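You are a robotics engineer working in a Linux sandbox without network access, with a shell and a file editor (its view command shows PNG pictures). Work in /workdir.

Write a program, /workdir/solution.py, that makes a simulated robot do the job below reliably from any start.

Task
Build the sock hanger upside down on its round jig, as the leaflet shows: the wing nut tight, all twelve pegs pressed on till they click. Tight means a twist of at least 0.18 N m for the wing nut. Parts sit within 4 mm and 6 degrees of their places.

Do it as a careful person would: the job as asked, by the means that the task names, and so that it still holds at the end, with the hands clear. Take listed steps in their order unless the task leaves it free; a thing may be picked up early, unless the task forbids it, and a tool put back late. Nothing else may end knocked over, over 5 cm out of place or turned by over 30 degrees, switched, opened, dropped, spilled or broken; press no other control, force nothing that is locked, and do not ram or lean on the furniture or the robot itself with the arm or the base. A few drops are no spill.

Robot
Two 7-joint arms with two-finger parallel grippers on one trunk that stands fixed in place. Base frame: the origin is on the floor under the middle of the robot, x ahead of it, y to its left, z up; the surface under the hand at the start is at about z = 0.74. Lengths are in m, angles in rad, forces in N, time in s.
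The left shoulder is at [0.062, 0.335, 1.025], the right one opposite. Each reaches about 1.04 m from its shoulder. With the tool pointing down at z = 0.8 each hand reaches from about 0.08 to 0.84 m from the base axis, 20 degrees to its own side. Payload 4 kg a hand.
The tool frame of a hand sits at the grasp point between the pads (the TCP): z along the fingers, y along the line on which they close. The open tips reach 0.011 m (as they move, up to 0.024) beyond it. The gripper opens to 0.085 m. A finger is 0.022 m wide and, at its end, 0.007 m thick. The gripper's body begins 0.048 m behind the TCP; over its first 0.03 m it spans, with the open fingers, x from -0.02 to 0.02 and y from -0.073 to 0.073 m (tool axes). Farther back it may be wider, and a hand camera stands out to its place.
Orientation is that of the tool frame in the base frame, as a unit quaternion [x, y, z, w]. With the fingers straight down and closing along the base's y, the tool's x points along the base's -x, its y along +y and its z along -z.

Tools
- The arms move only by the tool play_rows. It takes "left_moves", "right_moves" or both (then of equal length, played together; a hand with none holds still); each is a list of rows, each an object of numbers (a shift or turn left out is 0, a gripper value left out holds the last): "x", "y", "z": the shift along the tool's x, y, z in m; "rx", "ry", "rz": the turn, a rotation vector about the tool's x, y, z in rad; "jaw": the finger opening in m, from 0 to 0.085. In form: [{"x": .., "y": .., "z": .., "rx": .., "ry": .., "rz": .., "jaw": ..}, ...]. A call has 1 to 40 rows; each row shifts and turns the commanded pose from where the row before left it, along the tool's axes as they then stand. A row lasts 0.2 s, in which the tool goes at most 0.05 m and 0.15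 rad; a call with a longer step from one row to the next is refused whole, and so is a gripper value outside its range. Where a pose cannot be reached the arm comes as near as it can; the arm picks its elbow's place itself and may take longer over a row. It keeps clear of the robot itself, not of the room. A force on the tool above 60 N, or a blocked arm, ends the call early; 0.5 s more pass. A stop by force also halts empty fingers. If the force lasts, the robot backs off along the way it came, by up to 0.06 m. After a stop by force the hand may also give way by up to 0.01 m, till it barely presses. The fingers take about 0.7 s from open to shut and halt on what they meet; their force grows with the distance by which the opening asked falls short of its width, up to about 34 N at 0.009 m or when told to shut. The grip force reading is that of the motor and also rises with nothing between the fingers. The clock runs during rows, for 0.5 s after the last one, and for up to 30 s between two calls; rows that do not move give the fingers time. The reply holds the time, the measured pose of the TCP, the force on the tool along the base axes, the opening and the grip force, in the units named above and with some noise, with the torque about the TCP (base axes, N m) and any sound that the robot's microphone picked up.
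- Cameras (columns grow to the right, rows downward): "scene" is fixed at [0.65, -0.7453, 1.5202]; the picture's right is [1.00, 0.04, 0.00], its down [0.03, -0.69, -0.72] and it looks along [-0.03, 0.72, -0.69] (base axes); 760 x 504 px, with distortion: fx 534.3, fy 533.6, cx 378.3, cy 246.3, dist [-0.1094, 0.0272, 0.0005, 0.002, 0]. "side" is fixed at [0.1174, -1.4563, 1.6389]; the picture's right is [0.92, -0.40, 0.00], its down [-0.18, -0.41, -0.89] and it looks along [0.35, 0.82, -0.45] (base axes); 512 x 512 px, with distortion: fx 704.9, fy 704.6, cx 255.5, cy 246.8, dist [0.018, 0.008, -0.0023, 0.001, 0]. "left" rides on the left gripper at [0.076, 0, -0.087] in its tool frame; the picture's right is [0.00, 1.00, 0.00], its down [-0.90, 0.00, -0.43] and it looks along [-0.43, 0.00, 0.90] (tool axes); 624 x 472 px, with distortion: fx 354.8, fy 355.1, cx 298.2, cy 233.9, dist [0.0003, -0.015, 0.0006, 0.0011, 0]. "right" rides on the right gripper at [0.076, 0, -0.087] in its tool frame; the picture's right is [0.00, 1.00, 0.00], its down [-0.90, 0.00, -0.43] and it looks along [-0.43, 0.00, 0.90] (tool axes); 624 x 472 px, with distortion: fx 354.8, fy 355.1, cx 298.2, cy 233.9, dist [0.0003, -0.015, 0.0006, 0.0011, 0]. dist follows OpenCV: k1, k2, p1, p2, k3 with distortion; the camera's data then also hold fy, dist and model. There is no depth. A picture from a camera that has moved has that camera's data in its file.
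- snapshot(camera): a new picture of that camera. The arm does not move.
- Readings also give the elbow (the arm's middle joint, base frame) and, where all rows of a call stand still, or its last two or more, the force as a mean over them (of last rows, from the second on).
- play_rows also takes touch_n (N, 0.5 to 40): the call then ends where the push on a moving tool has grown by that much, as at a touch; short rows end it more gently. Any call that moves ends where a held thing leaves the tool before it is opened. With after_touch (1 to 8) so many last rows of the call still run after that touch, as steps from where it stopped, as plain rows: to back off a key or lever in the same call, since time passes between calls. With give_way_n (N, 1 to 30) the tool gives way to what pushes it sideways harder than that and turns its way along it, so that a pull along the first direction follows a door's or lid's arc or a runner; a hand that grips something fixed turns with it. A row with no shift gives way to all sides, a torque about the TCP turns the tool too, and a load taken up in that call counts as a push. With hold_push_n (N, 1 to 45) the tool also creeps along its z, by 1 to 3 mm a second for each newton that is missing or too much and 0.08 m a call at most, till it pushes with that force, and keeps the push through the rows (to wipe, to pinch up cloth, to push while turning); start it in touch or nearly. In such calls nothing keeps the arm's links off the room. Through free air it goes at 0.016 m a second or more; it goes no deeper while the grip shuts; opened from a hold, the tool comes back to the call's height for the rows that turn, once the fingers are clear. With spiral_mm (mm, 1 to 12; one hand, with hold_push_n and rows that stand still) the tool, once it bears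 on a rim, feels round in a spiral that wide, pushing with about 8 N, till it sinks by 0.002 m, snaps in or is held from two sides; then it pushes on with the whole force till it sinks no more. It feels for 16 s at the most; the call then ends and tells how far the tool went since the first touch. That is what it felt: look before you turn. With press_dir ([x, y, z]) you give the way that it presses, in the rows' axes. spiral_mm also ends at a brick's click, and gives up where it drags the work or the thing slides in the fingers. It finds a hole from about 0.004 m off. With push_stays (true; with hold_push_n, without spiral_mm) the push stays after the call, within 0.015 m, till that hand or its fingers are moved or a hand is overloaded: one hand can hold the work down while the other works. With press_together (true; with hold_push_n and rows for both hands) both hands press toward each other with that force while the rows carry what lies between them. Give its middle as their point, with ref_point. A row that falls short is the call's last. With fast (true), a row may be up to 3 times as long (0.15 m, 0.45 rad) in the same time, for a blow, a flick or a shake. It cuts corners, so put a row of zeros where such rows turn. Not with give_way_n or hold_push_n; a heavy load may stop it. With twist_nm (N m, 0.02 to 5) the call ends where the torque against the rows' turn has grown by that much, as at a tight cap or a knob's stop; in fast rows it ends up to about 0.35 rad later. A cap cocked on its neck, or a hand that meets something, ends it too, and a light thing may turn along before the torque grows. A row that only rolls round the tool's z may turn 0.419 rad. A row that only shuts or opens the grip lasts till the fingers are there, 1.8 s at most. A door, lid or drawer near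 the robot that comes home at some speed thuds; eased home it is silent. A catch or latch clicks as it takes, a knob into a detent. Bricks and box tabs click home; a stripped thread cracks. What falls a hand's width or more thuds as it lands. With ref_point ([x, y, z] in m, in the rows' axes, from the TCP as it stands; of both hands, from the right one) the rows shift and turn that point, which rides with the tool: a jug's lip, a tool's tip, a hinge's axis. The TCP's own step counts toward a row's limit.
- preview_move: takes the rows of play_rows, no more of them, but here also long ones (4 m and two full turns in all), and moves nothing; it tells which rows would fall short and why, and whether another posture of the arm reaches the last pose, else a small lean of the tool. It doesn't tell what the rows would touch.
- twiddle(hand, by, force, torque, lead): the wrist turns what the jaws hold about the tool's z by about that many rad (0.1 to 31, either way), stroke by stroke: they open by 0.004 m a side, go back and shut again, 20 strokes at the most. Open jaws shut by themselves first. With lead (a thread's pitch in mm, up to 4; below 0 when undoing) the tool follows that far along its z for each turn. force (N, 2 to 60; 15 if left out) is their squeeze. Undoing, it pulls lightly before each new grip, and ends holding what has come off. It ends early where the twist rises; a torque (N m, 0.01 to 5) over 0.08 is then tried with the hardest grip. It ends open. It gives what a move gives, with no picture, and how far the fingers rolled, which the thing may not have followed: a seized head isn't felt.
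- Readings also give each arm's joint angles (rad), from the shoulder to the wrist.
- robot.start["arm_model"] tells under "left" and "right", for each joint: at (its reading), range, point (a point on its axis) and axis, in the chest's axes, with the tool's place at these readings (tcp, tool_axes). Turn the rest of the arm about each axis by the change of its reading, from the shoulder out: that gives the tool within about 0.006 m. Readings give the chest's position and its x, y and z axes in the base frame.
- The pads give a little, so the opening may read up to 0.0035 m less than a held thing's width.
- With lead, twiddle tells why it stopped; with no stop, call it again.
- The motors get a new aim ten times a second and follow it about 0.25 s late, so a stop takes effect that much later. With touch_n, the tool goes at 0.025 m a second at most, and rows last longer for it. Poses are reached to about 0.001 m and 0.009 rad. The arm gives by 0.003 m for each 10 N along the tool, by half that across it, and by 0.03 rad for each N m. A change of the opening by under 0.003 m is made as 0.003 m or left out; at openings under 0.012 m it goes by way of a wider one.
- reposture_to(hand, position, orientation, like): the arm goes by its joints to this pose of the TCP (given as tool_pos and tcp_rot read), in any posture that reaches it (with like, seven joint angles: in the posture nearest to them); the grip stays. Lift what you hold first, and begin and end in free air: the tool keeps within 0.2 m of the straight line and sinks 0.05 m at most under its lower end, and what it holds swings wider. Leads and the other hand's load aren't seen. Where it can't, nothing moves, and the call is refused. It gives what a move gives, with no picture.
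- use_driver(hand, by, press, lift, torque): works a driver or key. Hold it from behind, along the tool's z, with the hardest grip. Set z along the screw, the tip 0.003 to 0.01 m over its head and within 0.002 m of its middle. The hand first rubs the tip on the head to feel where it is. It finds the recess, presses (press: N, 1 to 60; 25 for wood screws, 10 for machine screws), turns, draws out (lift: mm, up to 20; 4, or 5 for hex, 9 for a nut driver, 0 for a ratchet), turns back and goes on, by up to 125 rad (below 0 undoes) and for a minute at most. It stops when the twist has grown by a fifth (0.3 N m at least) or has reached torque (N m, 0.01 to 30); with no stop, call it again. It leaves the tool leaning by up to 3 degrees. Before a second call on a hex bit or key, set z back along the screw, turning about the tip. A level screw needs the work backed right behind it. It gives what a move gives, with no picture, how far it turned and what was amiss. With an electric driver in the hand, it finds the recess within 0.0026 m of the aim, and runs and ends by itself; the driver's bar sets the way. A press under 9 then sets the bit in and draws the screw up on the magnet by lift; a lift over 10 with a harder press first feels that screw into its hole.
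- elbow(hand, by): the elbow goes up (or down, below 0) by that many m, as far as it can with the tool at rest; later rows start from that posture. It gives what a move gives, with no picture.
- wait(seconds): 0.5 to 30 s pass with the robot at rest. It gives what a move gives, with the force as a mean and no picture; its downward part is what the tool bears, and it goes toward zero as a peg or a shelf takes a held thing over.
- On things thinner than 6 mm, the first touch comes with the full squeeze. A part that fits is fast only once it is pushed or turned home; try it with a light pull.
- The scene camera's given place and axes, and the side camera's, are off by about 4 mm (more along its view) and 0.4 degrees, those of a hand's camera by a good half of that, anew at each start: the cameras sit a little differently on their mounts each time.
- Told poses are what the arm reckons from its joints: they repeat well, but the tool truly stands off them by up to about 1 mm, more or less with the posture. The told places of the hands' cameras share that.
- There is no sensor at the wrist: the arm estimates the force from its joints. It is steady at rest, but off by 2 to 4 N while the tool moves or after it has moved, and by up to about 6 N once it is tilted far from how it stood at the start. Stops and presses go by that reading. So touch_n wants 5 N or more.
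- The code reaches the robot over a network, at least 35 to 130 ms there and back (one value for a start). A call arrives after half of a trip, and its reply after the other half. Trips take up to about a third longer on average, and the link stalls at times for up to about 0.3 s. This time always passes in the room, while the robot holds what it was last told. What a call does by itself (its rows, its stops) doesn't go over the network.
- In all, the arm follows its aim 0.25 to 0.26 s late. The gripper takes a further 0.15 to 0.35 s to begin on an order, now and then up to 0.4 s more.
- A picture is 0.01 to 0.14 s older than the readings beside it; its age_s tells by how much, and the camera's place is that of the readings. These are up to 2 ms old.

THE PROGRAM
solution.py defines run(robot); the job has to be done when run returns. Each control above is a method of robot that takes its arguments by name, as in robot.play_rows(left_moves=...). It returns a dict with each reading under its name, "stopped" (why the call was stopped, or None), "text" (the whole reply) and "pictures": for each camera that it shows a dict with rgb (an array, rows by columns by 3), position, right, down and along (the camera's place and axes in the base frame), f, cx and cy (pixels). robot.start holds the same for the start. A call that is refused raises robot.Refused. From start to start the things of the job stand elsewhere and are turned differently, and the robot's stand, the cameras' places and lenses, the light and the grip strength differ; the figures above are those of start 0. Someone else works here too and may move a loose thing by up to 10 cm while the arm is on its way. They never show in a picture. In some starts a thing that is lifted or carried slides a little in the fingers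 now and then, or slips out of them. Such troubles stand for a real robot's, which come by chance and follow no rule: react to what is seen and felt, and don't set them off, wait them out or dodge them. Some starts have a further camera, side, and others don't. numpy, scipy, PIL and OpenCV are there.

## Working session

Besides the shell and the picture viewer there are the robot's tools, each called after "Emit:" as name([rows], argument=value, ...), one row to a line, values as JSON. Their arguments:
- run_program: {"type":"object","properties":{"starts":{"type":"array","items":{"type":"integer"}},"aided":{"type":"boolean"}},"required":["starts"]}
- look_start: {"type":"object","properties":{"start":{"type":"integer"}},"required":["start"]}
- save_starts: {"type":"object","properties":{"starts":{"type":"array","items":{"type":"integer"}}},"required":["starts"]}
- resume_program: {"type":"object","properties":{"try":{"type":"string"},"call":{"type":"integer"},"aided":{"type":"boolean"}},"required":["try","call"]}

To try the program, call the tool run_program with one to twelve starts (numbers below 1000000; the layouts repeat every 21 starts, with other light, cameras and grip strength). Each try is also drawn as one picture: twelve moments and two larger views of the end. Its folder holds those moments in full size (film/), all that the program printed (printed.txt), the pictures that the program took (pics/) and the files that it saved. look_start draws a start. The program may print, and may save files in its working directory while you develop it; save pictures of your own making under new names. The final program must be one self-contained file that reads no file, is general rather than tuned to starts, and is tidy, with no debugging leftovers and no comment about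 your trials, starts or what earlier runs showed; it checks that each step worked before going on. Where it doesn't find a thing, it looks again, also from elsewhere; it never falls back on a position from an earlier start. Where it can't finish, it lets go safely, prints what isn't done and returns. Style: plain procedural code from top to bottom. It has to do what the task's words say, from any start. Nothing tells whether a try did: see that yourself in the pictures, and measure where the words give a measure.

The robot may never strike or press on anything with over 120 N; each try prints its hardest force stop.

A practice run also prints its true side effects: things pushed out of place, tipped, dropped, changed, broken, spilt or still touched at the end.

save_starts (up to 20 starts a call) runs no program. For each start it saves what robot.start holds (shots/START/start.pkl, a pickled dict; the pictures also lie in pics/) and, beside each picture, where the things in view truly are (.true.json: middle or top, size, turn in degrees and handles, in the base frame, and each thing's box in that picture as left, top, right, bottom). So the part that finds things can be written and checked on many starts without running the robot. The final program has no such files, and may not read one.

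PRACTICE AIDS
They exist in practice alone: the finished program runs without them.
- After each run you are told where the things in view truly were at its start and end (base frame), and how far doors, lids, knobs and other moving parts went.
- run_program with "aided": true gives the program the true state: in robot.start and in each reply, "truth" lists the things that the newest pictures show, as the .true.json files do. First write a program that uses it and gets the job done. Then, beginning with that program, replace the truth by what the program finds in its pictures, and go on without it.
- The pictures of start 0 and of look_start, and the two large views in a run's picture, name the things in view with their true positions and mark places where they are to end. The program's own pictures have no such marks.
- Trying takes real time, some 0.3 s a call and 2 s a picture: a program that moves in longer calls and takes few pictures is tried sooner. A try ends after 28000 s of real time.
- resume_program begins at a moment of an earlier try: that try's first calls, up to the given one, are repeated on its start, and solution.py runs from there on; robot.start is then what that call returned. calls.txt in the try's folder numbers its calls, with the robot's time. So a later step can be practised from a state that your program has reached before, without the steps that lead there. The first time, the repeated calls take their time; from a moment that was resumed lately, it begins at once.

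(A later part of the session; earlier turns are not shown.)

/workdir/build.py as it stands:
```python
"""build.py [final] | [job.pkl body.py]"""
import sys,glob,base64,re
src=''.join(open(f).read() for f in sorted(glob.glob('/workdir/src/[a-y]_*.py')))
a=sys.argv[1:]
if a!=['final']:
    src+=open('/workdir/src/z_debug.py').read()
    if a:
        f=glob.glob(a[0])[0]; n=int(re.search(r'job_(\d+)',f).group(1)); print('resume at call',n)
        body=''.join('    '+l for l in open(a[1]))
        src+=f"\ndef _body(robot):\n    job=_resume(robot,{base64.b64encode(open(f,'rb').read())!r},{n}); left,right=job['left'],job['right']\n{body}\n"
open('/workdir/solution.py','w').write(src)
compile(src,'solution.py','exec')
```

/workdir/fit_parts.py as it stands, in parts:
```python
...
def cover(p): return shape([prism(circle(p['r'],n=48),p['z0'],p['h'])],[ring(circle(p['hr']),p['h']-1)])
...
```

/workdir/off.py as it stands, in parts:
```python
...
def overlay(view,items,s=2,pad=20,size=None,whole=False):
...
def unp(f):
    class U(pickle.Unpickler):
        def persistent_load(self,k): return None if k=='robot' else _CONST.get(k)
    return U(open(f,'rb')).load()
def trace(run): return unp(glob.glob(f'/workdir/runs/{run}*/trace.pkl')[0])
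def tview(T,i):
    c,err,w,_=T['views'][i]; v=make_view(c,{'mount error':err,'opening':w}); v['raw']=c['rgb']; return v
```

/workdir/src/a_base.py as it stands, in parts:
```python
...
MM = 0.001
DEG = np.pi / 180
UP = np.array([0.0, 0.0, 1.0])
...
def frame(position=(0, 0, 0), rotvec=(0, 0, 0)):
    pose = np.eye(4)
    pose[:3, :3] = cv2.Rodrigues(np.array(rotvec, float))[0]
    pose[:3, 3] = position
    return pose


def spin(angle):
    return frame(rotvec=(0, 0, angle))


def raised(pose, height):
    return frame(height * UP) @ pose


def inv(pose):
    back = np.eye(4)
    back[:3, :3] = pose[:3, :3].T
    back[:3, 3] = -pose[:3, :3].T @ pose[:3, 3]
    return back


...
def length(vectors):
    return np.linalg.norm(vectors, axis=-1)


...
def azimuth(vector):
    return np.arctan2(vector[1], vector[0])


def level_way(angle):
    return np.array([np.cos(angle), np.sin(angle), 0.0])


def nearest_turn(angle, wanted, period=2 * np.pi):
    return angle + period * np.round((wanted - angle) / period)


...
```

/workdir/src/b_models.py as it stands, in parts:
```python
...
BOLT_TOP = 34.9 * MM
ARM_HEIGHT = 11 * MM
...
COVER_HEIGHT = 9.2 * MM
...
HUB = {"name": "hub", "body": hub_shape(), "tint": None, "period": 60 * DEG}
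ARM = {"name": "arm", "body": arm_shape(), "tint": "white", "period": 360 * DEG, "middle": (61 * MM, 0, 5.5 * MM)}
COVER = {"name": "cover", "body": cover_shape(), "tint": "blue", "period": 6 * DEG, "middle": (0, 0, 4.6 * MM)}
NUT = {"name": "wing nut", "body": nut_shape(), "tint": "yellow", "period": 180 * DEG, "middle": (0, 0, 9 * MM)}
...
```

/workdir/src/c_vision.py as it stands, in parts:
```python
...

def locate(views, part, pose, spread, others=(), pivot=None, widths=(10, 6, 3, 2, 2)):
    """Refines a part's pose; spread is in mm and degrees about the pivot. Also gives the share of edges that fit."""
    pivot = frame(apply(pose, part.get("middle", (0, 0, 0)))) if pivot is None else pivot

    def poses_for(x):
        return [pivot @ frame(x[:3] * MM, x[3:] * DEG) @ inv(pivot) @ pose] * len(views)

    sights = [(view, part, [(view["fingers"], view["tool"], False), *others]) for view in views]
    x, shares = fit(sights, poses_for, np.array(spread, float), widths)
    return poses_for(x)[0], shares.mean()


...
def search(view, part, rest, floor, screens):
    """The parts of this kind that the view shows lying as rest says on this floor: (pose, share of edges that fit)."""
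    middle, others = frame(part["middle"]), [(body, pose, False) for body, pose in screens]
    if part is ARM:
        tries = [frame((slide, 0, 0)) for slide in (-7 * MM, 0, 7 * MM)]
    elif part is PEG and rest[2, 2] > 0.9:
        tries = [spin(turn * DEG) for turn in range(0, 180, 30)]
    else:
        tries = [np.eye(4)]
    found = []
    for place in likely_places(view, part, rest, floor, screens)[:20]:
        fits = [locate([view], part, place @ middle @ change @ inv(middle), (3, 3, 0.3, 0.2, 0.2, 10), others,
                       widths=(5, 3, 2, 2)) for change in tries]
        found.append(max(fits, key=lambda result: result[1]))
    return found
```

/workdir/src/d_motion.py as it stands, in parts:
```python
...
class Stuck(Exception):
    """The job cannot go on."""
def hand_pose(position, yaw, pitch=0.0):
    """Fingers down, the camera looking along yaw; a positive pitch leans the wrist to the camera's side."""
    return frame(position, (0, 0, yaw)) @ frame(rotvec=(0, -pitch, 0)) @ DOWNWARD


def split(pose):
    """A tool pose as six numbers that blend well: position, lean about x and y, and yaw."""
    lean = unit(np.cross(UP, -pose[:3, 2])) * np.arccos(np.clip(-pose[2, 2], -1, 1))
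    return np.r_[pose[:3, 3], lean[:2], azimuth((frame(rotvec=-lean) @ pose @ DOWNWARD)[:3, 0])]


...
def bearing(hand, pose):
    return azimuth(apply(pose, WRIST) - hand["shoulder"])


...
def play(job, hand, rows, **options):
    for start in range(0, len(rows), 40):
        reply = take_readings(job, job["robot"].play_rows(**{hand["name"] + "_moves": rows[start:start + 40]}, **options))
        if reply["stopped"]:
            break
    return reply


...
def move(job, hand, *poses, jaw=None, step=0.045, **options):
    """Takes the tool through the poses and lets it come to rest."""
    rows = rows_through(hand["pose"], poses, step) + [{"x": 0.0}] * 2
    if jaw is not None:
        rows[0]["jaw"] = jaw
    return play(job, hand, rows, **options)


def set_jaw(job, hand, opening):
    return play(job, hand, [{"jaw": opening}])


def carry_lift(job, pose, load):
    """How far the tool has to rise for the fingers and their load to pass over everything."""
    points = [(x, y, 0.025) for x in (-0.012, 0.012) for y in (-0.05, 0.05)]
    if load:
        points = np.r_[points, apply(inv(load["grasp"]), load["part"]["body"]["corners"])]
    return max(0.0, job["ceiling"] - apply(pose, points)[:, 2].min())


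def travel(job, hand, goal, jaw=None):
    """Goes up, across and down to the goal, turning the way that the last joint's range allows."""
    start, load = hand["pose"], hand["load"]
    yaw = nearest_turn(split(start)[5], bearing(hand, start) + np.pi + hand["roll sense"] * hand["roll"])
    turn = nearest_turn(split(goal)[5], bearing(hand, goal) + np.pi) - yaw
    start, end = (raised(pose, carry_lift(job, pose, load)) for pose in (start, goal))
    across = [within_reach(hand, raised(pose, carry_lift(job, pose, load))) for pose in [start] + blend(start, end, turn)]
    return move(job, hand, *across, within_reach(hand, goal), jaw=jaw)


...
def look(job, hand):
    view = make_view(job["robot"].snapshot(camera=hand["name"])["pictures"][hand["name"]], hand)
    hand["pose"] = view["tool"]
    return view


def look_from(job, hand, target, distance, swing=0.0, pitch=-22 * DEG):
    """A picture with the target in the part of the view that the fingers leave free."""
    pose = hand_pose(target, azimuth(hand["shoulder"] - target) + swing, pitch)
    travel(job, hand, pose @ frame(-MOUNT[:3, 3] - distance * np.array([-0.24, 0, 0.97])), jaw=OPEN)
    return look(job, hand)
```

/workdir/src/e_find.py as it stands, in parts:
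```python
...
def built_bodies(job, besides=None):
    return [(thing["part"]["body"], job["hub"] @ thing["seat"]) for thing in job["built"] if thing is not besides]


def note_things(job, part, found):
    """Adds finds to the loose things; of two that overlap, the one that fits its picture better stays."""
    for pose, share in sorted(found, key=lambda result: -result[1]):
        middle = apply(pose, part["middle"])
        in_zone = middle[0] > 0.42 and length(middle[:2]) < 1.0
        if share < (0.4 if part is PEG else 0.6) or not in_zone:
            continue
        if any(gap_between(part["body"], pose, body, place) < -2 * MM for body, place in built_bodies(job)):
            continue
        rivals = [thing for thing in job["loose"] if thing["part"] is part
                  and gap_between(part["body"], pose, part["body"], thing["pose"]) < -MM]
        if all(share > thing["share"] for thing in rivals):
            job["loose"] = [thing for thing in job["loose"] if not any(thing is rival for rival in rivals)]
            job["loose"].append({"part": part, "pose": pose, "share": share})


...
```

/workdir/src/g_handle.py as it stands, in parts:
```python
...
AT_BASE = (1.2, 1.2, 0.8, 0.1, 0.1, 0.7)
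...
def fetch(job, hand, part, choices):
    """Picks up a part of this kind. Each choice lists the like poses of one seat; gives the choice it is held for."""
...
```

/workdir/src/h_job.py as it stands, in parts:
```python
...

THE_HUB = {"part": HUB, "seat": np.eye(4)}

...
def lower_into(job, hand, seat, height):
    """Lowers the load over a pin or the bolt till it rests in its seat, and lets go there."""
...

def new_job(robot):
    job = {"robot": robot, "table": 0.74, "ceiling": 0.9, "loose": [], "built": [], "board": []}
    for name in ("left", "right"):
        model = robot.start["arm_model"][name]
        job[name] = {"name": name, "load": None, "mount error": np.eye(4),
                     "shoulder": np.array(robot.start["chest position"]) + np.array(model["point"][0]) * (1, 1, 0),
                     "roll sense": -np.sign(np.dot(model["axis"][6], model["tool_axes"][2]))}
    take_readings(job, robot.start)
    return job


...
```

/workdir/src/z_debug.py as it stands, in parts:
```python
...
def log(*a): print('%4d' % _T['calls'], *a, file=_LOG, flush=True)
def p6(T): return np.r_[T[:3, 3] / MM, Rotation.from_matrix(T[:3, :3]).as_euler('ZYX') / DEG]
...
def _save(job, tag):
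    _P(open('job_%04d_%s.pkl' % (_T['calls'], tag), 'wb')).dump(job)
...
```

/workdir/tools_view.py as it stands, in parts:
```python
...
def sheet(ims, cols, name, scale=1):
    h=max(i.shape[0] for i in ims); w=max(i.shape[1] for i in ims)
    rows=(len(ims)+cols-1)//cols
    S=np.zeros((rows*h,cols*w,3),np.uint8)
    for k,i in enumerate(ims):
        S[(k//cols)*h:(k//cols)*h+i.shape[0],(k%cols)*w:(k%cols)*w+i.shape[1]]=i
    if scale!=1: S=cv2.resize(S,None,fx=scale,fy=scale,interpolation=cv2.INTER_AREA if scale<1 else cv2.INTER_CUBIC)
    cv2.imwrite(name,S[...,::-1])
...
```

View /workdir/tmp/a.png

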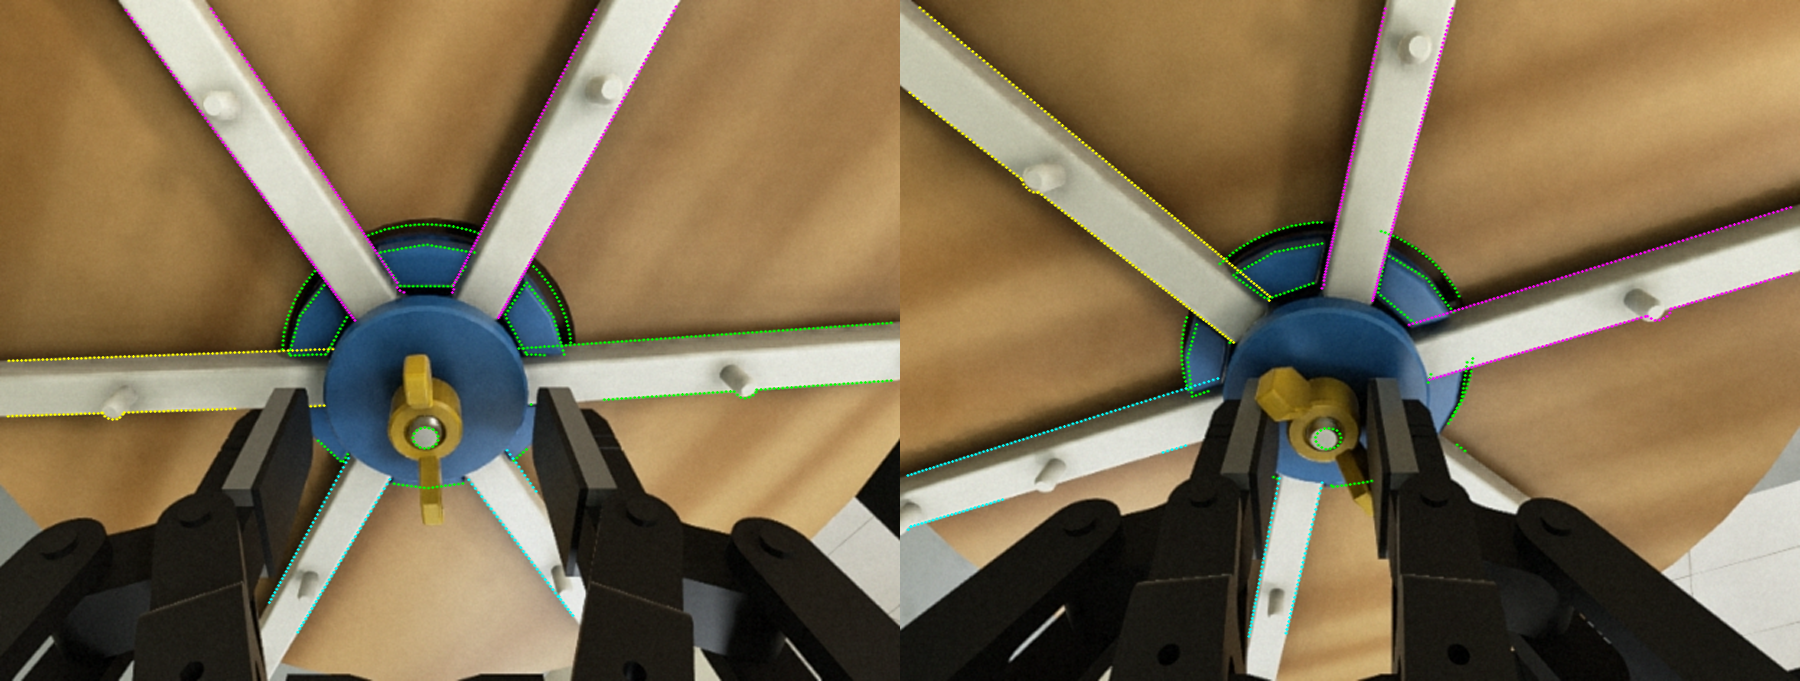

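```bash
cd /workdir && python - <<'E'
s=open('src/h_job.py').read()
s=s.replace('''def new_job(robot):''','''def screw_down(job, hand, nut, hold):
    """Turns the nut half a turn at a time till the twist rises with the nut on the cover. False if it came off."""
    start_yaw = bearing(hand, hand_pose(nut[:3, 3], 0)) + 1.5 * np.pi
    tight = False
    set_jaw(job, hand, WING_CLEARANCE)
    for _ in range(30):
        view = look(job, hand)
        nut, share = max((locate([view], NUT, nut @ spin(turn * DEG), ON_BOLT) for turn in (0, -25, 25)), key=best_fit)
        height = nut[2, 3] - job["hub"][2, 3] - NUT_SEAT
        if share < 0.4 or length((nut - job["hub"])[:2, 3]) > 5 * MM:
            return False
        if tight and height < 1.5 * MM:
            return True
        yaw = nearest_turn(azimuth(nut[:3, 0]), start_yaw, np.pi)
        nut = frame(nut[:3, 3], (0, 0, yaw))
        tool = hand_pose(nut[:3, 3] + hold["grasp"][2, 3] * UP, yaw)
        roll(job, hand, wound_yaw(hand) - yaw)
        move(job, hand, tool)
        set_jaw(job, hand, 0.0)
        if tight:
            roll(job, hand, -0.5)
        before = wound_yaw(hand)
        reply = roll(job, hand, yaw - start_yaw + np.pi, 0.4 if height > 2 * MM else 0.1, twist_nm=TWIST,
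                     **({"hold_push_n": 5} if height > 6 * MM else {}))
        tight = "torque" in (reply["stopped"] or "")
        nut = nut @ spin(wound_yaw(hand) - before)
        set_jaw(job, hand, WING_CLEARANCE)
    raise Stuck("the wing nut does not run down its thread")


def fit_nut(job, hand):
    seats = [frame((NUT_SEAT + THREAD) * UP) @ spin(k * 15 * DEG) for k in range(24)]
    for _ in range(5):
        fetch(job, hand, NUT, [seats])
        hold = hand["load"]
        wanted = level_way(bearing(hand, hand_pose(job["hub"][:3, 3], 0)) + 1.5 * np.pi)
        seat = max(seats, key=lambda seat: -(job["hub"] @ seat @ hold["grasp"])[:3, 0] @ wanted)
        if lower_into(job, hand, seat, BOLT_TOP - seat[2, 3] + 4 * MM) and screw_down(job, hand, job["hub"] @ seat, hold):
            job["built"].append({"part": NUT, "seat": frame(NUT_SEAT * UP)})
            return
    raise Stuck("the wing nut kept getting lost")


def measure_arms(job, hand):
    """Notes how each clamped arm really lies on the hub."""
    views = [look_from(job, hand, job["hub"][:3, 3], 0.28, swing * DEG) for swing in (-60, 60)]
    for arm in job["built"][:6]:
        others = [(body, pose, False) for body, pose in built_bodies(job, arm)]
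        place = job["hub"] @ arm["seat"]
        pose, share = max((locate(views, ARM, spin_about(job["hub"], turn * DEG) @ place, (1.5, 1.5, 0.5, 0.2, 0.2, 2), others, place)
                           for turn in (0, -3)), key=best_fit)
        arm["seat"] = inv(job["hub"]) @ pose


def new_job(robot):''')
s=s.replace('THE_HUB = {','''NUT_SEAT = ARM_HEIGHT + COVER_HEIGHT
THREAD = 7.5 * MM
WING_CLEARANCE = 0.056
TWIST = 0.4
ON_BOLT = (1.5, 1.5, 1.5, 0.3, 0.3, 10)
THE_HUB = {''')
open('src/h_job.py','w').write(s)
s=open('src/d_motion.py').read()
s=s.replace('''def carry_lift(''','''def wound_yaw(hand):
    """The tool's yaw, with whole turns counted as the last joint is wound."""
    return nearest_turn(split(hand["pose"])[5], bearing(hand, hand["pose"]) + np.pi + hand["roll sense"] * hand["roll"])


def roll(job, hand, angle, step=0.4, **options):
    """Turns the tool about its own axis, clockwise as seen from above."""
    count = int(abs(angle) / step) + 1
    return play(job, hand, [{"rz": angle / count}] * count + [{"x": 0.0}], **options)


def carry_lift(''')
s=s.replace('''    yaw = nearest_turn(split(start)[5], bearing(hand, start) + np.pi + hand["roll sense"] * hand["roll"])
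    turn = nearest_turn(split(goal)[5], bearing(hand, goal) + np.pi) - yaw
''','''    turn = nearest_turn(split(goal)[5], bearing(hand, goal) + np.pi) - wound_yaw(hand)
''')
open('src/d_motion.py','w').write(s)
s=open('src/a_base.py').read()
s=s.replace('''def raised(''','''def spin_about(pose, angle):
    return pose @ spin(angle) @ inv(pose)


def raised(''')
open('src/a_base.py','w').write(s)
s=open('src/c_vision.py').read()
s=s.replace('''def locate(''','''def best_fit(result):
    return result[1]


def locate(''').replace('key=lambda result: result[1]','key=best_fit')
open('src/c_vision.py','w').write(s)
s=open('src/e_find.py').read()
s=s.replace('key=lambda result: result[1]','key=best_fit').replace('key=lambda result: -result[1]','key=best_fit, reverse=True')
open('src/e_find.py','w').write(s)
E
cat > tmp/b5.py <<'E'
hand=right
fit_nut(job,hand)
measure_arms(job,hand)
_save(job,'measured')
E
python build.py 'runs/008*/job_0160_fit_cover.pkl' tmp/b5.py
```

```text
resume at call 160
```

Emit:
resume_program(try="008_start0", call=160)

```text
start 0: the program ran to its end; ended at 501 s after 111 calls; force stops 0; side effects: none; picture: runs/015_start0/film.png
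truly, at the start (base frame, m): hanger arm middle [0.512, 0.276, 0.75], turned 88.0 degrees; hanger arm middle [0.567, 0.162, 0.75], turned 110.0 degrees; hanger arm middle [0.628, 0.293, 0.75], turned 83.0 degrees; hanger arm middle [0.686, 0.256, 0.75], turned 86.0 degrees; hanger arm middle [0.845, 0.206, 0.75], turned 98.0 degrees; hanger arm middle [0.788, 0.226, 0.75], turned 87.0 degrees; hub cover middle [0.765, -0.194, 0.744], turned -100.0 degrees; hanger peg middle [0.555, -0.218, 0.784], turned -90.0 degrees; hanger peg middle [0.555, -0.266, 0.784], turned -90.0 degrees; hanger peg middle [0.555, -0.314, 0.784], turned -90.0 degrees; hanger peg middle [0.555, -0.362, 0.784], turned -90.0 degrees; hanger peg middle [0.61, -0.218, 0.784], turned -90.0 degrees; hanger peg middle [0.61, -0.266, 0.784], turned -90.0 degrees; hanger peg middle [0.61, -0.314, 0.784], turned -90.0 degrees; hanger peg middle [0.61, -0.362, 0.784], turned -90.0 degrees; hanger peg middle [0.665, -0.218, 0.784], turned -90.0 degrees
truly, at the end (base frame, m): hanger arm middle [0.756, -0.043, 0.833], turned -30.0 degrees; hanger arm middle [0.686, 0.08, 0.833], turned 89.0 degrees; hanger arm middle [0.757, 0.039, 0.833], turned 31.0 degrees; hanger arm middle [0.612, -0.039, 0.833], turned -154.0 degrees; hanger arm middle [0.616, 0.042, 0.833], turned 148.0 degrees; hanger arm middle [0.683, -0.083, 0.833], turned -91.0 degrees; hub cover middle [0.685, -0.002, 0.838], turned -13.0 degrees; hanger peg middle [0.555, -0.218, 0.784], turned -90.0 degrees; hanger peg middle [0.555, -0.266, 0.784], turned -90.0 degrees; hanger peg middle [0.555, -0.314, 0.784], turned -90.0 degrees; hanger peg middle [0.555, -0.362, 0.784], turned -90.0 degrees; hanger peg middle [0.61, -0.218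, 0.784], turned -90.0 degrees; hanger peg middle [0.61, -0.266, 0.784], turned -90.0 degrees; hanger peg middle [0.61, -0.314, 0.784], turned -90.0 degrees; hanger peg middle [0.61, -0.362, 0.784], turned -90.0 degrees; hanger peg middle [0.665, -0.218, 0.784], turned -90.0 degrees
```

```bash
cd /workdir && cut -c1-170 runs/015_start0/log.txt | sed -n '/line_up/,$p' | awk '/fit#.*wing nut  /{n++; if(n%3!=2) next} {print}' | grep -v 'play r [139] ' | tail -70
```

```text
 177 > line_up right hub
 178     play r 13 [687.5   0.4 897.3 -59.6   0.2  -0.1] F [-2.6, -1.2, 1.5] Mz 0.04 w 18.0 j7 1.576 t 309.4   
 179   fit#2 v2 wing nut held [687.6   0.8 871.6 -58.9   0.9   0.3] d [-0.2  0.  -0.  -0.7  1.2 -0.3] share 0.54
 179   fit#3 v2 wing nut held [687.7   0.6 871.5 -59.6  -0.1  -0.3] d [-0.2  0.1  0.  -0.   0.2  0.3] share 0.58
 179   fit#4 v2 hub  [686.1   1.4 822.6  29.8   0.1  -0.3] d [-0.8  0.2  0.  -0.7  0.   0. ] share 0.56
 180     play r 4 [685.4   1.8 887.3 -60.1   0.2  -0.1] F [-1.1, -0.3, -0.2] Mz 0.09 w 18.0 j7 1.541 t 311.0   
 181   fit#5 v3 wing nut held [685.9   1.9 861.2 -59.5   0.5   0.2] d [-0.2 -0.1  0.2 -0.5  0.6 -0.5] share 0.59
 181   fit#6 v3 wing nut held [685.8   1.9 861.3 -59.9   0.   -0.3] d [-0.1 -0.1  0.1 -0.2  0.2  0. ] share 0.56
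 181   fit#7 v3 hub  [686.2   1.4 822.4  29.8   0.1  -0.2] d [ 0.1  0.  -0.2 -0.   0.   0. ] share 0.61
 182     play r 4 [685.8   1.5 886.8 -60.7   0.5   0.4] F [-0.6, 0.8, 0.3] Mz 0.01 w 18.0 j7 1.522 t 312.5   
 184   fit#8 v4 wing nut held [685.9   0.6 850.4 -59.9  -0.    0.6] d [ 0.1  0.  -0.1 -0.4  0.2 -0.6] share 0.48
 184   fit#9 v4 wing nut held [685.9   0.4 850.3 -60.3  -0.1  -0.1] d [-0.  -0.   0.1 -0.   0.1  0. ] share 0.49
 184   fit#10 v4 hub  [685.5   0.  822.6  29.2   0.1  -0.2] d [-0.8 -1.4  0.2 -0.6  0.  -0. ] share 0.67
 184 > let_go right
 187   fit#11 v5 hub  [685.4   0.4 822.2  29.3   0.1  -0.2] d [-0.1  0.4 -0.4  0.1  0.  -0. ] share 0.46
 189   fit#13 v6 wing nut  [685.7   1.  850.5 -60.9  -0.2  -0. ] d [ 0.2  0.8  0.2 -0.1 -0.   0.1] share 0.78
 190     play r 2 [685.    1.5 905.5 -60.5   0.7  -0. ] F [-0.7, 1.0, 0.8] Mz 0.06 w 56.0 j7 1.553 t 319.4   
 195   fit#16 v7 wing nut  [686.3   0.2 849.8 118.    0.1  -0. ] d [ 0.6 -0.7 -0.7  0.4 -0.1 -0.1] share 0.85
 201   fit#19 v8 wing nut  [686.   -0.1 848.6 117.3   0.1  -0. ] d [-0.3 -0.3 -1.2 -0.6 -0.1 -0.1] share 0.65
 207   fit#22 v9 wing nut  [686.5  -0.6 848.3 116.9   0.1   0.1] d [ 0.3 -0.  -1.2 -1.   0.  -0.1] share 0.67
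 213   fit#25 v10 wing nut  [686.6  -1.2 847.5 117.8   0.1   0.1] d [ 0.  -0.6 -0.8  0.2  0.  -0.1] share 0.69
 219   fit#28 v11 wing nut  [686.6  -1.9 846.8 116.5   0.1   0.1] d [-0.1 -0.4 -1.1 -1.3  0.  -0.1] share 0.68
 225   fit#31 v12 wing nut  [686.7  -2.2 846.5 117.7   0.1   0.1] d [ 0.1 -0.3 -0.3 -0.1  0.  -0.1] share 0.68
 231   fit#34 v13 wing nut  [686.4  -2.8 846.5 119.1   0.1   0. ] d [-0.3 -0.6 -0.   1.4 -0.  -0.1] share 0.68
 237   fit#37 v14 wing nut  [686.7  -2.9 845.3 116.8   0.1   0.1] d [ 0.2 -0.  -1.3 -1.   0.  -0.1] share 0.56
 243   fit#40 v15 wing nut  [686.8  -2.7 844.5 117.4   0.1   0. ] d [ 0.1  0.1 -0.8 -0.3  0.  -0.1] share 0.74
 247     play r 33 [685.6  -1.4 870.7 117.8   0.2  -0.1] F [-2.3, 1.7, 1.3] Mz 0.1 w 18.0 j7 -1.559 t 446.1 {'twist_nm': 0.4}  
 249   fit#43 v16 wing nut  [686.5  -2.2 843.7 117.7   0.1   0. ] d [-0.3  0.5 -0.8 -0.2 -0.  -0.1] share 0.76
 253     play r 33 [685.8  -2.3 869.5 117.9   0.4   0.1] F [-0.8, 1.9, 1.4] Mz 0.06 w 18.0 j7 -1.592 t 461.6 {'twist_nm': 0.4}  
 255   fit#46 v17 wing nut  [686.5  -2.3 843.1 118.3   0.1   0.1] d [ 0.1 -0.1 -0.6  0.2  0.1 -0.1] share 0.57
 259     play r 33 [685.5  -1.5 869.  117.7   0.3   0. ] F [-2.2, 1.5, 0.1] Mz 0.04 w 18.0 j7 -1.606 t 477.4 {'twist_nm': 0.4}  
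 261   fit#49 v18 wing nut  [686.4  -2.4 842.4 118.2   0.1   0.2] d [-0.1 -0.1 -0.7  0.5  0.1 -0.1] share 0.64
 265     play r 33 [ 685.1   -2.4  868.  -110.     0.    -0.2] F [-0.7, -1.2, -0.1] Mz 0.12 w 16.7 j7 0.653 t 489.2 {'twist_nm': 0.4} stopped in row 10 (right hand): the 
 267   fit#52 v19 wing nut  [685.7  -1.8 842.5 -86.2   0.1   0.1] d [-0.6  0.6  0.1 23.8 -0.1  0.1] share 0.69
 268     play r 20 [619.8  41.  990.7 147.8 -22.    0.1] F [-1.8, 0.0, 0.0] Mz 0.08 w 85.1 j7 -1.377 t 495.4   
 270     play r 24 [682.1 -76.4 989.9 -92.3 -21.8  -0.3] F [0.2, -1.3, -0.5] Mz -0.01 w 85.1 j7 1.075 t 500.9   
 271   fit#55 v20 arm held [702.2 -12.1 823.2 -30.2  -0.2  -0.1] d [-0.4 -1.8  0.5  0.6 -0.1  0.1] share 0.43
 271   fit#56 v20 arm held [702.2 -12.1 823.2 -30.2  -0.2  -0.1] d [-0.4 -0.7  0.5  3.6 -0.1  0.1] share 0.43
 271   fit#57 v20 arm held [686.1  17.2 823.   89.3   0.2  -0.1] d [-3.8 -0.4  0.5  0.1 -0.  -0.1] share 0.42
 271   fit#58 v20 arm held [686.1  17.2 823.   89.3   0.2  -0.1] d [-3.8  0.7  0.5  3.1 -0.  -0.1] share 0.42
 271   fit#59 v20 arm held [702.8   6.9 824.3  30.6  -0.2  -0.2] d [-2.5 -2.5  1.8  1.4 -0.3  0. ] share 0.74
 271   fit#60 v20 arm held [702.8   6.9 824.3  30.6  -0.2  -0.2] d [-2.6 -1.4  1.8  4.4 -0.3 -0. ] share 0.73
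 271   fit#61 v20 arm held [ 669.2  -11.4  824.3 -153.6   -0.4    0.2] d [-1.2  2.1  1.6 -2.8 -0.3 -0. ] share 0.72
 271   fit#62 v20 arm held [ 669.2  -11.4  824.3 -153.6   -0.4    0.2] d [-1.2  3.2  1.6  0.2 -0.3 -0. ] share 0.72
 271   fit#63 v20 arm held [685.2 -21.1 823.4 -91.2  -0.4   0.1] d [ 0.1 -0.   0.7 -0.4 -0.1  0.1] share 0.80
 271   fit#64 v20 arm held [685.2 -21.1 823.4 -91.2  -0.4   0.1] d [ 0.1  1.1  0.7  2.6 -0.1  0.1] share 0.80
 271   fit#65 v20 arm held [668.9   8.3 823.  148.1   0.    0.1] d [-2.5  1.4  0.5 -1.1 -0.1 -0.1] share 0.79
 271   fit#66 v20 arm held [668.9   8.3 823.  148.1   0.    0.1] d [-2.5  2.5  0.5  1.9 -0.1 -0.1] share 0.79
```

```bash
cd /workdir && cat > tmp/b4.py <<'E'
hand=right
job['built'].pop()
nut=frame((0.6857,-0.0018,0.8425),(0,0,-86*DEG))
def see():
    v=look(job,hand)
    _T['depth']+=1
    p,s=max((locate([v],NUT,frame(nut[:3,3],(0,0,split(hand['pose'])[5]+a*DEG)),(1,1,0.5,0.3,0.3,6)) for a in range(0,60,10)),key=lambda r:r[1])
    _T['depth']-=1
    log('nut',p6(p),s)
for k in range(26):
    r=play(job,hand,[{'rz':0.05}]*2+[{'x':0.0}]*4)
    if k%2==1: see()
    if r['right_moment'][2]>1.3 or 'crack' in r['text']: break
see()
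E
cp runs/015_start0/job_0271_measured.pkl tmp/job_0265_x.pkl; python build.py tmp/job_0265_x.pkl tmp/b4.py
```

```text
resume at call 265
```

Emit:
resume_program(try="015_start0", call=265)

```text
start 0: the program ran to its end; ended at 537 s after 38 calls; force stops 0; side effects: sd nut is still touched; picture: runs/016_start0/film.png
truly, at the start (base frame, m): hanger arm middle [0.512, 0.276, 0.75], turned 88.0 degrees; hanger arm middle [0.567, 0.162, 0.75], turned 110.0 degrees; hanger arm middle [0.628, 0.293, 0.75], turned 83.0 degrees; hanger arm middle [0.686, 0.256, 0.75], turned 86.0 degrees; hanger arm middle [0.845, 0.206, 0.75], turned 98.0 degrees; hanger arm middle [0.788, 0.226, 0.75], turned 87.0 degrees; hub cover middle [0.765, -0.194, 0.744], turned -100.0 degrees; hanger peg middle [0.555, -0.218, 0.784], turned -90.0 degrees; hanger peg middle [0.555, -0.266, 0.784], turned -90.0 degrees; hanger peg middle [0.555, -0.314, 0.784], turned -90.0 degrees; hanger peg middle [0.555, -0.362, 0.784], turned -90.0 degrees; hanger peg middle [0.61, -0.218, 0.784], turned -90.0 degrees; hanger peg middle [0.61, -0.266, 0.784], turned -90.0 degrees; hanger peg middle [0.61, -0.314, 0.784], turned -90.0 degrees; hanger peg middle [0.61, -0.362, 0.784], turned -90.0 degrees; hanger peg middle [0.665, -0.218, 0.784], turned -90.0 degrees
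truly, at the end (base frame, m): hanger arm middle [0.752, -0.049, 0.833], turned -35.0 degrees; hanger arm middle [0.693, 0.08, 0.833], turned 85.0 degrees; hanger arm middle [0.759, 0.034, 0.833], turned 26.0 degrees; hanger arm middle [0.61, -0.035, 0.833], turned -156.0 degrees; hanger arm middle [0.618, 0.046, 0.833], turned 144.0 degrees; hanger arm middle [0.677, -0.083, 0.833], turned -96.0 degrees; hub cover middle [0.685, -0.002, 0.838], turned -23.0 degrees; hanger peg middle [0.555, -0.218, 0.784], turned -90.0 degrees; hanger peg middle [0.555, -0.266, 0.784], turned -90.0 degrees; hanger peg middle [0.555, -0.314, 0.784], turned -90.0 degrees; hanger peg middle [0.555, -0.362, 0.784], turned -90.0 degrees; hanger peg middle [0.61, -0.218, 0.784], turned -90.0 degrees; hanger peg middle [0.61, -0.266, 0.784], turned -90.0 degrees; hanger peg middle [0.61, -0.314, 0.784], turned -90.0 degrees; hanger peg middle [0.61, -0.362, 0.784], turned -90.0 degrees; hanger peg middle [0.665, -0.218, 0.784], turned -90.0 degrees
```

```bash
cd /workdir && cut -c1-220 runs/016_start0/log.txt
```

```text
 266     play r 6 [ 684.8   -2.1  868.2 -115.1    0.    -0.2] F [-2.2, -1.7, 1.0] Mz 0.25 w 16.7 j7 0.562 t 491.0   
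 267     play r 6 [ 684.7   -2.1  868.2 -120.9   -0.    -0.3] F [-0.4, -1.5, 1.1] Mz 0.18 w 16.7 j7 0.463 t 492.8   
 268 nut [685.4  -1.7 842.6 -96.5   0.    0. ] 0.5304770885859391
 269     play r 6 [ 684.7   -2.   868.2 -126.6   -0.1   -0.1] F [-1.0, -0.5, 0.4] Mz 0.27 w 16.7 j7 0.365 t 494.8   
 270     play r 6 [ 684.7   -2.   868.2 -132.2   -0.    -0.1] F [-0.6, -0.2, 1.9] Mz 0.33 w 16.7 j7 0.269 t 496.6   
 271 nut [ 685.5   -1.5  842.4 -106.9    0.1    0.1] 0.546904447045849
 272     play r 6 [ 684.7   -1.9  868.2 -137.9   -0.    -0.1] F [-0.8, 0.8, 0.7] Mz 0.24 w 16.7 j7 0.171 t 498.6   
 273     play r 6 [ 684.7   -1.9  868.2 -143.6   -0.    -0.1] F [1.0, 1.0, -0.5] Mz 0.34 w 16.7 j7 0.075 t 500.4   
 274 nut [ 685.7   -1.8  842.4 -117.2    0.1    0. ] 0.5999518730375327
 275     play r 6 [ 684.7   -1.8  868.2 -149.1   -0.    -0.1] F [0.4, 0.1, 0.3] Mz 0.35 w 16.7 j7 -0.021 t 502.4   
 276     play r 6 [ 684.7   -1.8  868.2 -154.8   -0.    -0.1] F [0.4, -0.1, -0.2] Mz 0.43 w 16.7 j7 -0.117 t 504.2   
 277 nut [ 685.6   -1.8  842.5 -128.5    0.1    0.1] 0.5650975386215187
 278     play r 6 [ 684.7   -1.8  868.2 -160.7   -0.    -0.1] F [-0.3, 0.0, 0.0] Mz 0.37 w 16.7 j7 -0.218 t 506.2   
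 279     play r 6 [ 684.7   -1.9  868.2 -166.1    0.2   -0.3] F [0.4, 0.3, 2.0] Mz 0.49 w 17.3 j7 -0.307 t 508.0   
 280 nut [ 685.7   -1.9  842.5 -139.2    0.     0. ] 0.5187744983803476
 281     play r 6 [ 684.8   -1.9  868.1 -171.9    0.2   -0.2] F [0.1, 1.9, 1.1] Mz 0.49 w 17.3 j7 -0.403 t 510.1   
 282     play r 6 [ 684.8   -1.9  868.1 -177.5    0.2   -0.2] F [0.1, -0.2, 0.2] Mz 0.49 w 17.3 j7 -0.501 t 511.9   
 283 nut [ 685.4   -2.   842.5 -149.4    0.     0. ] 0.5399144287931074
 284     play r 6 [684.8  -1.8 868.1 176.8   0.2  -0.2] F [-0.6, 0.2, 0.8] Mz 0.55 w 17.3 j7 -0.599 t 513.9   
 285     play r 6 [684.8  -1.8 868.1 171.2   0.1  -0.2] F [0.5, -0.9, 2.2] Mz 0.61 w 17.3 j7 -0.695 t 515.6   
 286 nut [ 685.4   -2.1  842.5 -160.1    0.     0. ] 0.5432378572036469
 287     play r 6 [684.8  -1.8 868.1 165.9   0.1  -0.1] F [1.7, -0.5, 1.4] Mz 0.6 w 17.3 j7 -0.789 t 517.6   
 288     play r 6 [684.8  -1.8 868.1 159.9   0.1  -0.1] F [-0.1, -0.2, 1.0] Mz 0.72 w 17.6 j7 -0.89 t 519.5   
 289 nut [ 685.3   -2.1  842.4 -170.9    0.1    0.1] 0.5899613657974776
 290     play r 6 [684.8  -1.8 868.1 154.5   0.1  -0.1] F [0.8, -1.2, 0.9] Mz 0.73 w 17.6 j7 -0.981 t 521.4   
 291     play r 6 [684.8  -1.9 868.1 148.9   0.1  -0.2] F [0.5, 1.6, 0.4] Mz 0.87 w 17.6 j7 -1.077 t 523.3   
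 292 nut [685.3  -2.3 842.5 178.6   0.1   0.1] 0.5212547002986293
 293     play r 6 [684.9  -1.9 868.1 143.3   0.1   0. ] F [0.3, -0.5, 0.5] Mz 0.92 w 18.0 j7 -1.171 t 525.2   
 294     play r 6 [684.9  -1.9 868.1 137.7   0.1   0. ] F [0.2, -1.2, 0.5] Mz 1.06 w 18.0 j7 -1.267 t 527.1   
 295 nut [685.2  -2.2 842.6 167.8   0.    0. ] 0.5599364019643087
 296     play r 6 [684.9  -1.9 868.1 131.8   0.1   0. ] F [0.0, -0.1, 1.2] Mz 1.04 w 18.0 j7 -1.365 t 529.1   
 297     play r 6 [684.9  -1.8 868.1 126.5   0.1   0.1] F [0.1, -1.1, 1.2] Mz 1.08 w 18.4 j7 -1.459 t 530.9   
 298 nut [685.3  -2.  842.4 157.3   0.    0.1] 0.5817000573965296
 299     play r 6 [684.9  -1.8 868.1 120.9  -0.    0. ] F [-0.5, -0.8, 1.6] Mz 1.23 w 18.4 j7 -1.553 t 532.9   
 300     play r 6 [685.   -1.9 868.1 115.2   0.1   0.1] F [-1.4, 0.9, 0.7] Mz 1.14 w 18.7 j7 -1.651 t 534.6   
 301 nut [685.4  -2.4 842.4 146.4   0.    0. ] 0.510105557547977
 302     play r 6 [684.9  -1.9 868.  109.7   0.2  -0. ] F [0.6, 0.3, 0.3] Mz 1.45 w 18.7 j7 -1.744 t 536.7   
 303 nut [685.1  -2.3 842.5 141.1   0.    0.1] 0.5405291545114929
```

```bash
cd /workdir && cat > tmp/t4.py <<'E'
exec(open('/workdir/off.py').read())
job=unp('runs/009_start0/job_0184_onbolt.pkl'); ims=[]
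b=HUB['body']; H2=dict(HUB,body=dict(b,marks=b['marks'][:-48]))
T=trace('015')
nuts={f['views'][0]:f['out'] for f in T['fits'] if f['part'] is NUT and f['pivot'] is None and f['share']>0.55}
for i in range(6,20):
    v=tview(T,i); oth=[(b,p,False) for b,p in built_bodies(job)]+[(NUT['body'],nuts[i],False)]
    h0=job['hub'].copy(); h0[:2,3]=nuts[i][:2,3]+(0.001,-0.001)
    r=[locate([v],H,h0,AT_BASE,oth,widths=(6,3,2,2)) for H in (HUB,H2)]
    c=locate([v],COVER,h0@frame(ARM_HEIGHT*UP),(1,1,.5,.1,.1,1),oth[-1:],widths=(6,3,2,2))
    print(i,p6(nuts[i])[:2],*[(p6(h)[:4]-np.r_[p6(nuts[i])[:2],0,0],round(float(s),2)) for h,s in r+[c]])
    if i in (6,13): ims.append(overlay(v,[(H2,r[1][0],oth)],size=800,pad=40))
sheet(ims,2,'/workdir/tmp/a.png')
E
python tmp/t4.py
```

```text
6 [685.71   0.97] (array([ -0.39,  -0.54, 822.82,  29.01]), 0.51) (array([  0.02,  -0.03, 822.47,  29.91]), 0.79) (array([ -0.47,  -0.46, 833.59,  29.2 ]), 0.55)
7 [686.31   0.22] (array([ -0.27,  -0.19, 823.1 ,  30.34]), 0.53) (array([  0.07,   0.37, 822.51,  29.86]), 0.73) (array([ -0.25,  -0.1 , 833.9 ,  29.17]), 0.59)
8 [686.28  -0.63] (array([ -0.73,   0.31, 822.68,  29.53]), 0.72) (array([ -0.13,   0.62, 822.49,  29.26]), 0.73) (array([ -0.42,   0.21, 833.85,  29.18]), 0.54)
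9 [686.54  -0.65] (array([ -0.71,   0.06, 822.48,  30.44]), 0.56) (array([  0.07,   0.27, 822.43,  30.02]), 0.78) (array([ -0.14,  -0.45, 833.87,  29.04]), 0.65)
10 [686.65  -1.46] (array([  0.07,   0.49, 822.25,  30.18]), 0.62) (array([  0.07,   0.47, 822.27,  30.13]), 0.73) (array([ -0.41,  -0.4 , 833.84,  29.05]), 0.51)
11 [686.6  -1.9] (array([  0.19,   0.41, 821.96,  30.18]), 0.57) (array([  0.19,   0.34, 822.08,  30.19]), 0.72) (array([ -0.3 ,  -0.55, 833.85,  29.09]), 0.51)
12 [686.72  -2.22] (array([  0.08,   0.62, 821.86,  30.21]), 0.59) (array([  0.05,   0.49, 822.05,  30.26]), 0.74) (array([ -0.38,  -0.4 , 833.9 ,  29.07]), 0.6)
13 [686.45  -2.84] (array([  0.01,   1.  , 821.89,  30.17]), 0.57) (array([ -0.19,   0.41, 822.88,  30.2 ]), 0.59) (array([ -0.57,  -0.02, 833.88,  29.32]), 0.54)
14 [686.68  -2.86] (array([  0.04,   0.81, 821.69,  30.16]), 0.51) (array([ -0.05,   0.51, 822.16,  30.22]), 0.73) (array([ -0.52,  -0.39, 833.8 ,  29.11]), 0.58)
15 [686.76  -2.73] (array([ -0.02,   0.7 , 821.84,  30.11]), 0.53) (array([ -0.15,   0.27, 822.48,  30.09]), 0.66) (array([ -0.58,  -0.35, 833.79,  29.26]), 0.5)
16 [686.66  -2.84] (array([ -0.05,   0.95, 822.1 ,  30.15]), 0.58) (array([ -0.18,   0.66, 822.47,  30.07]), 0.68) (array([ -0.8 ,  -0.03, 833.83,  29.17]), 0.47)
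17 [686.51  -2.3 ] (array([  0.04,   0.35, 822.01,  30.02]), 0.54) (array([  0.07,   0.16, 822.35,  30.04]), 0.72) (array([ -0.61,  -0.54, 833.83,  29.06]), 0.56)
18 [686.53  -2.82] (array([ -0.1 ,   0.68, 822.02,  29.85]), 0.5) (array([ -0.09,   0.54, 822.28,  29.88]), 0.73) (array([ -0.49,  -0.03, 833.95,  29.26]), 0.58)
19 [685.74  -1.82] (array([ -0.24,   0.19, 822.65,  28.37]), 0.62) (array([  0.13,  -0.31, 822.26,  29.13]), 0.79) (array([ -0.33,  -0.15, 833.94,  29.18]), 0.67)
```

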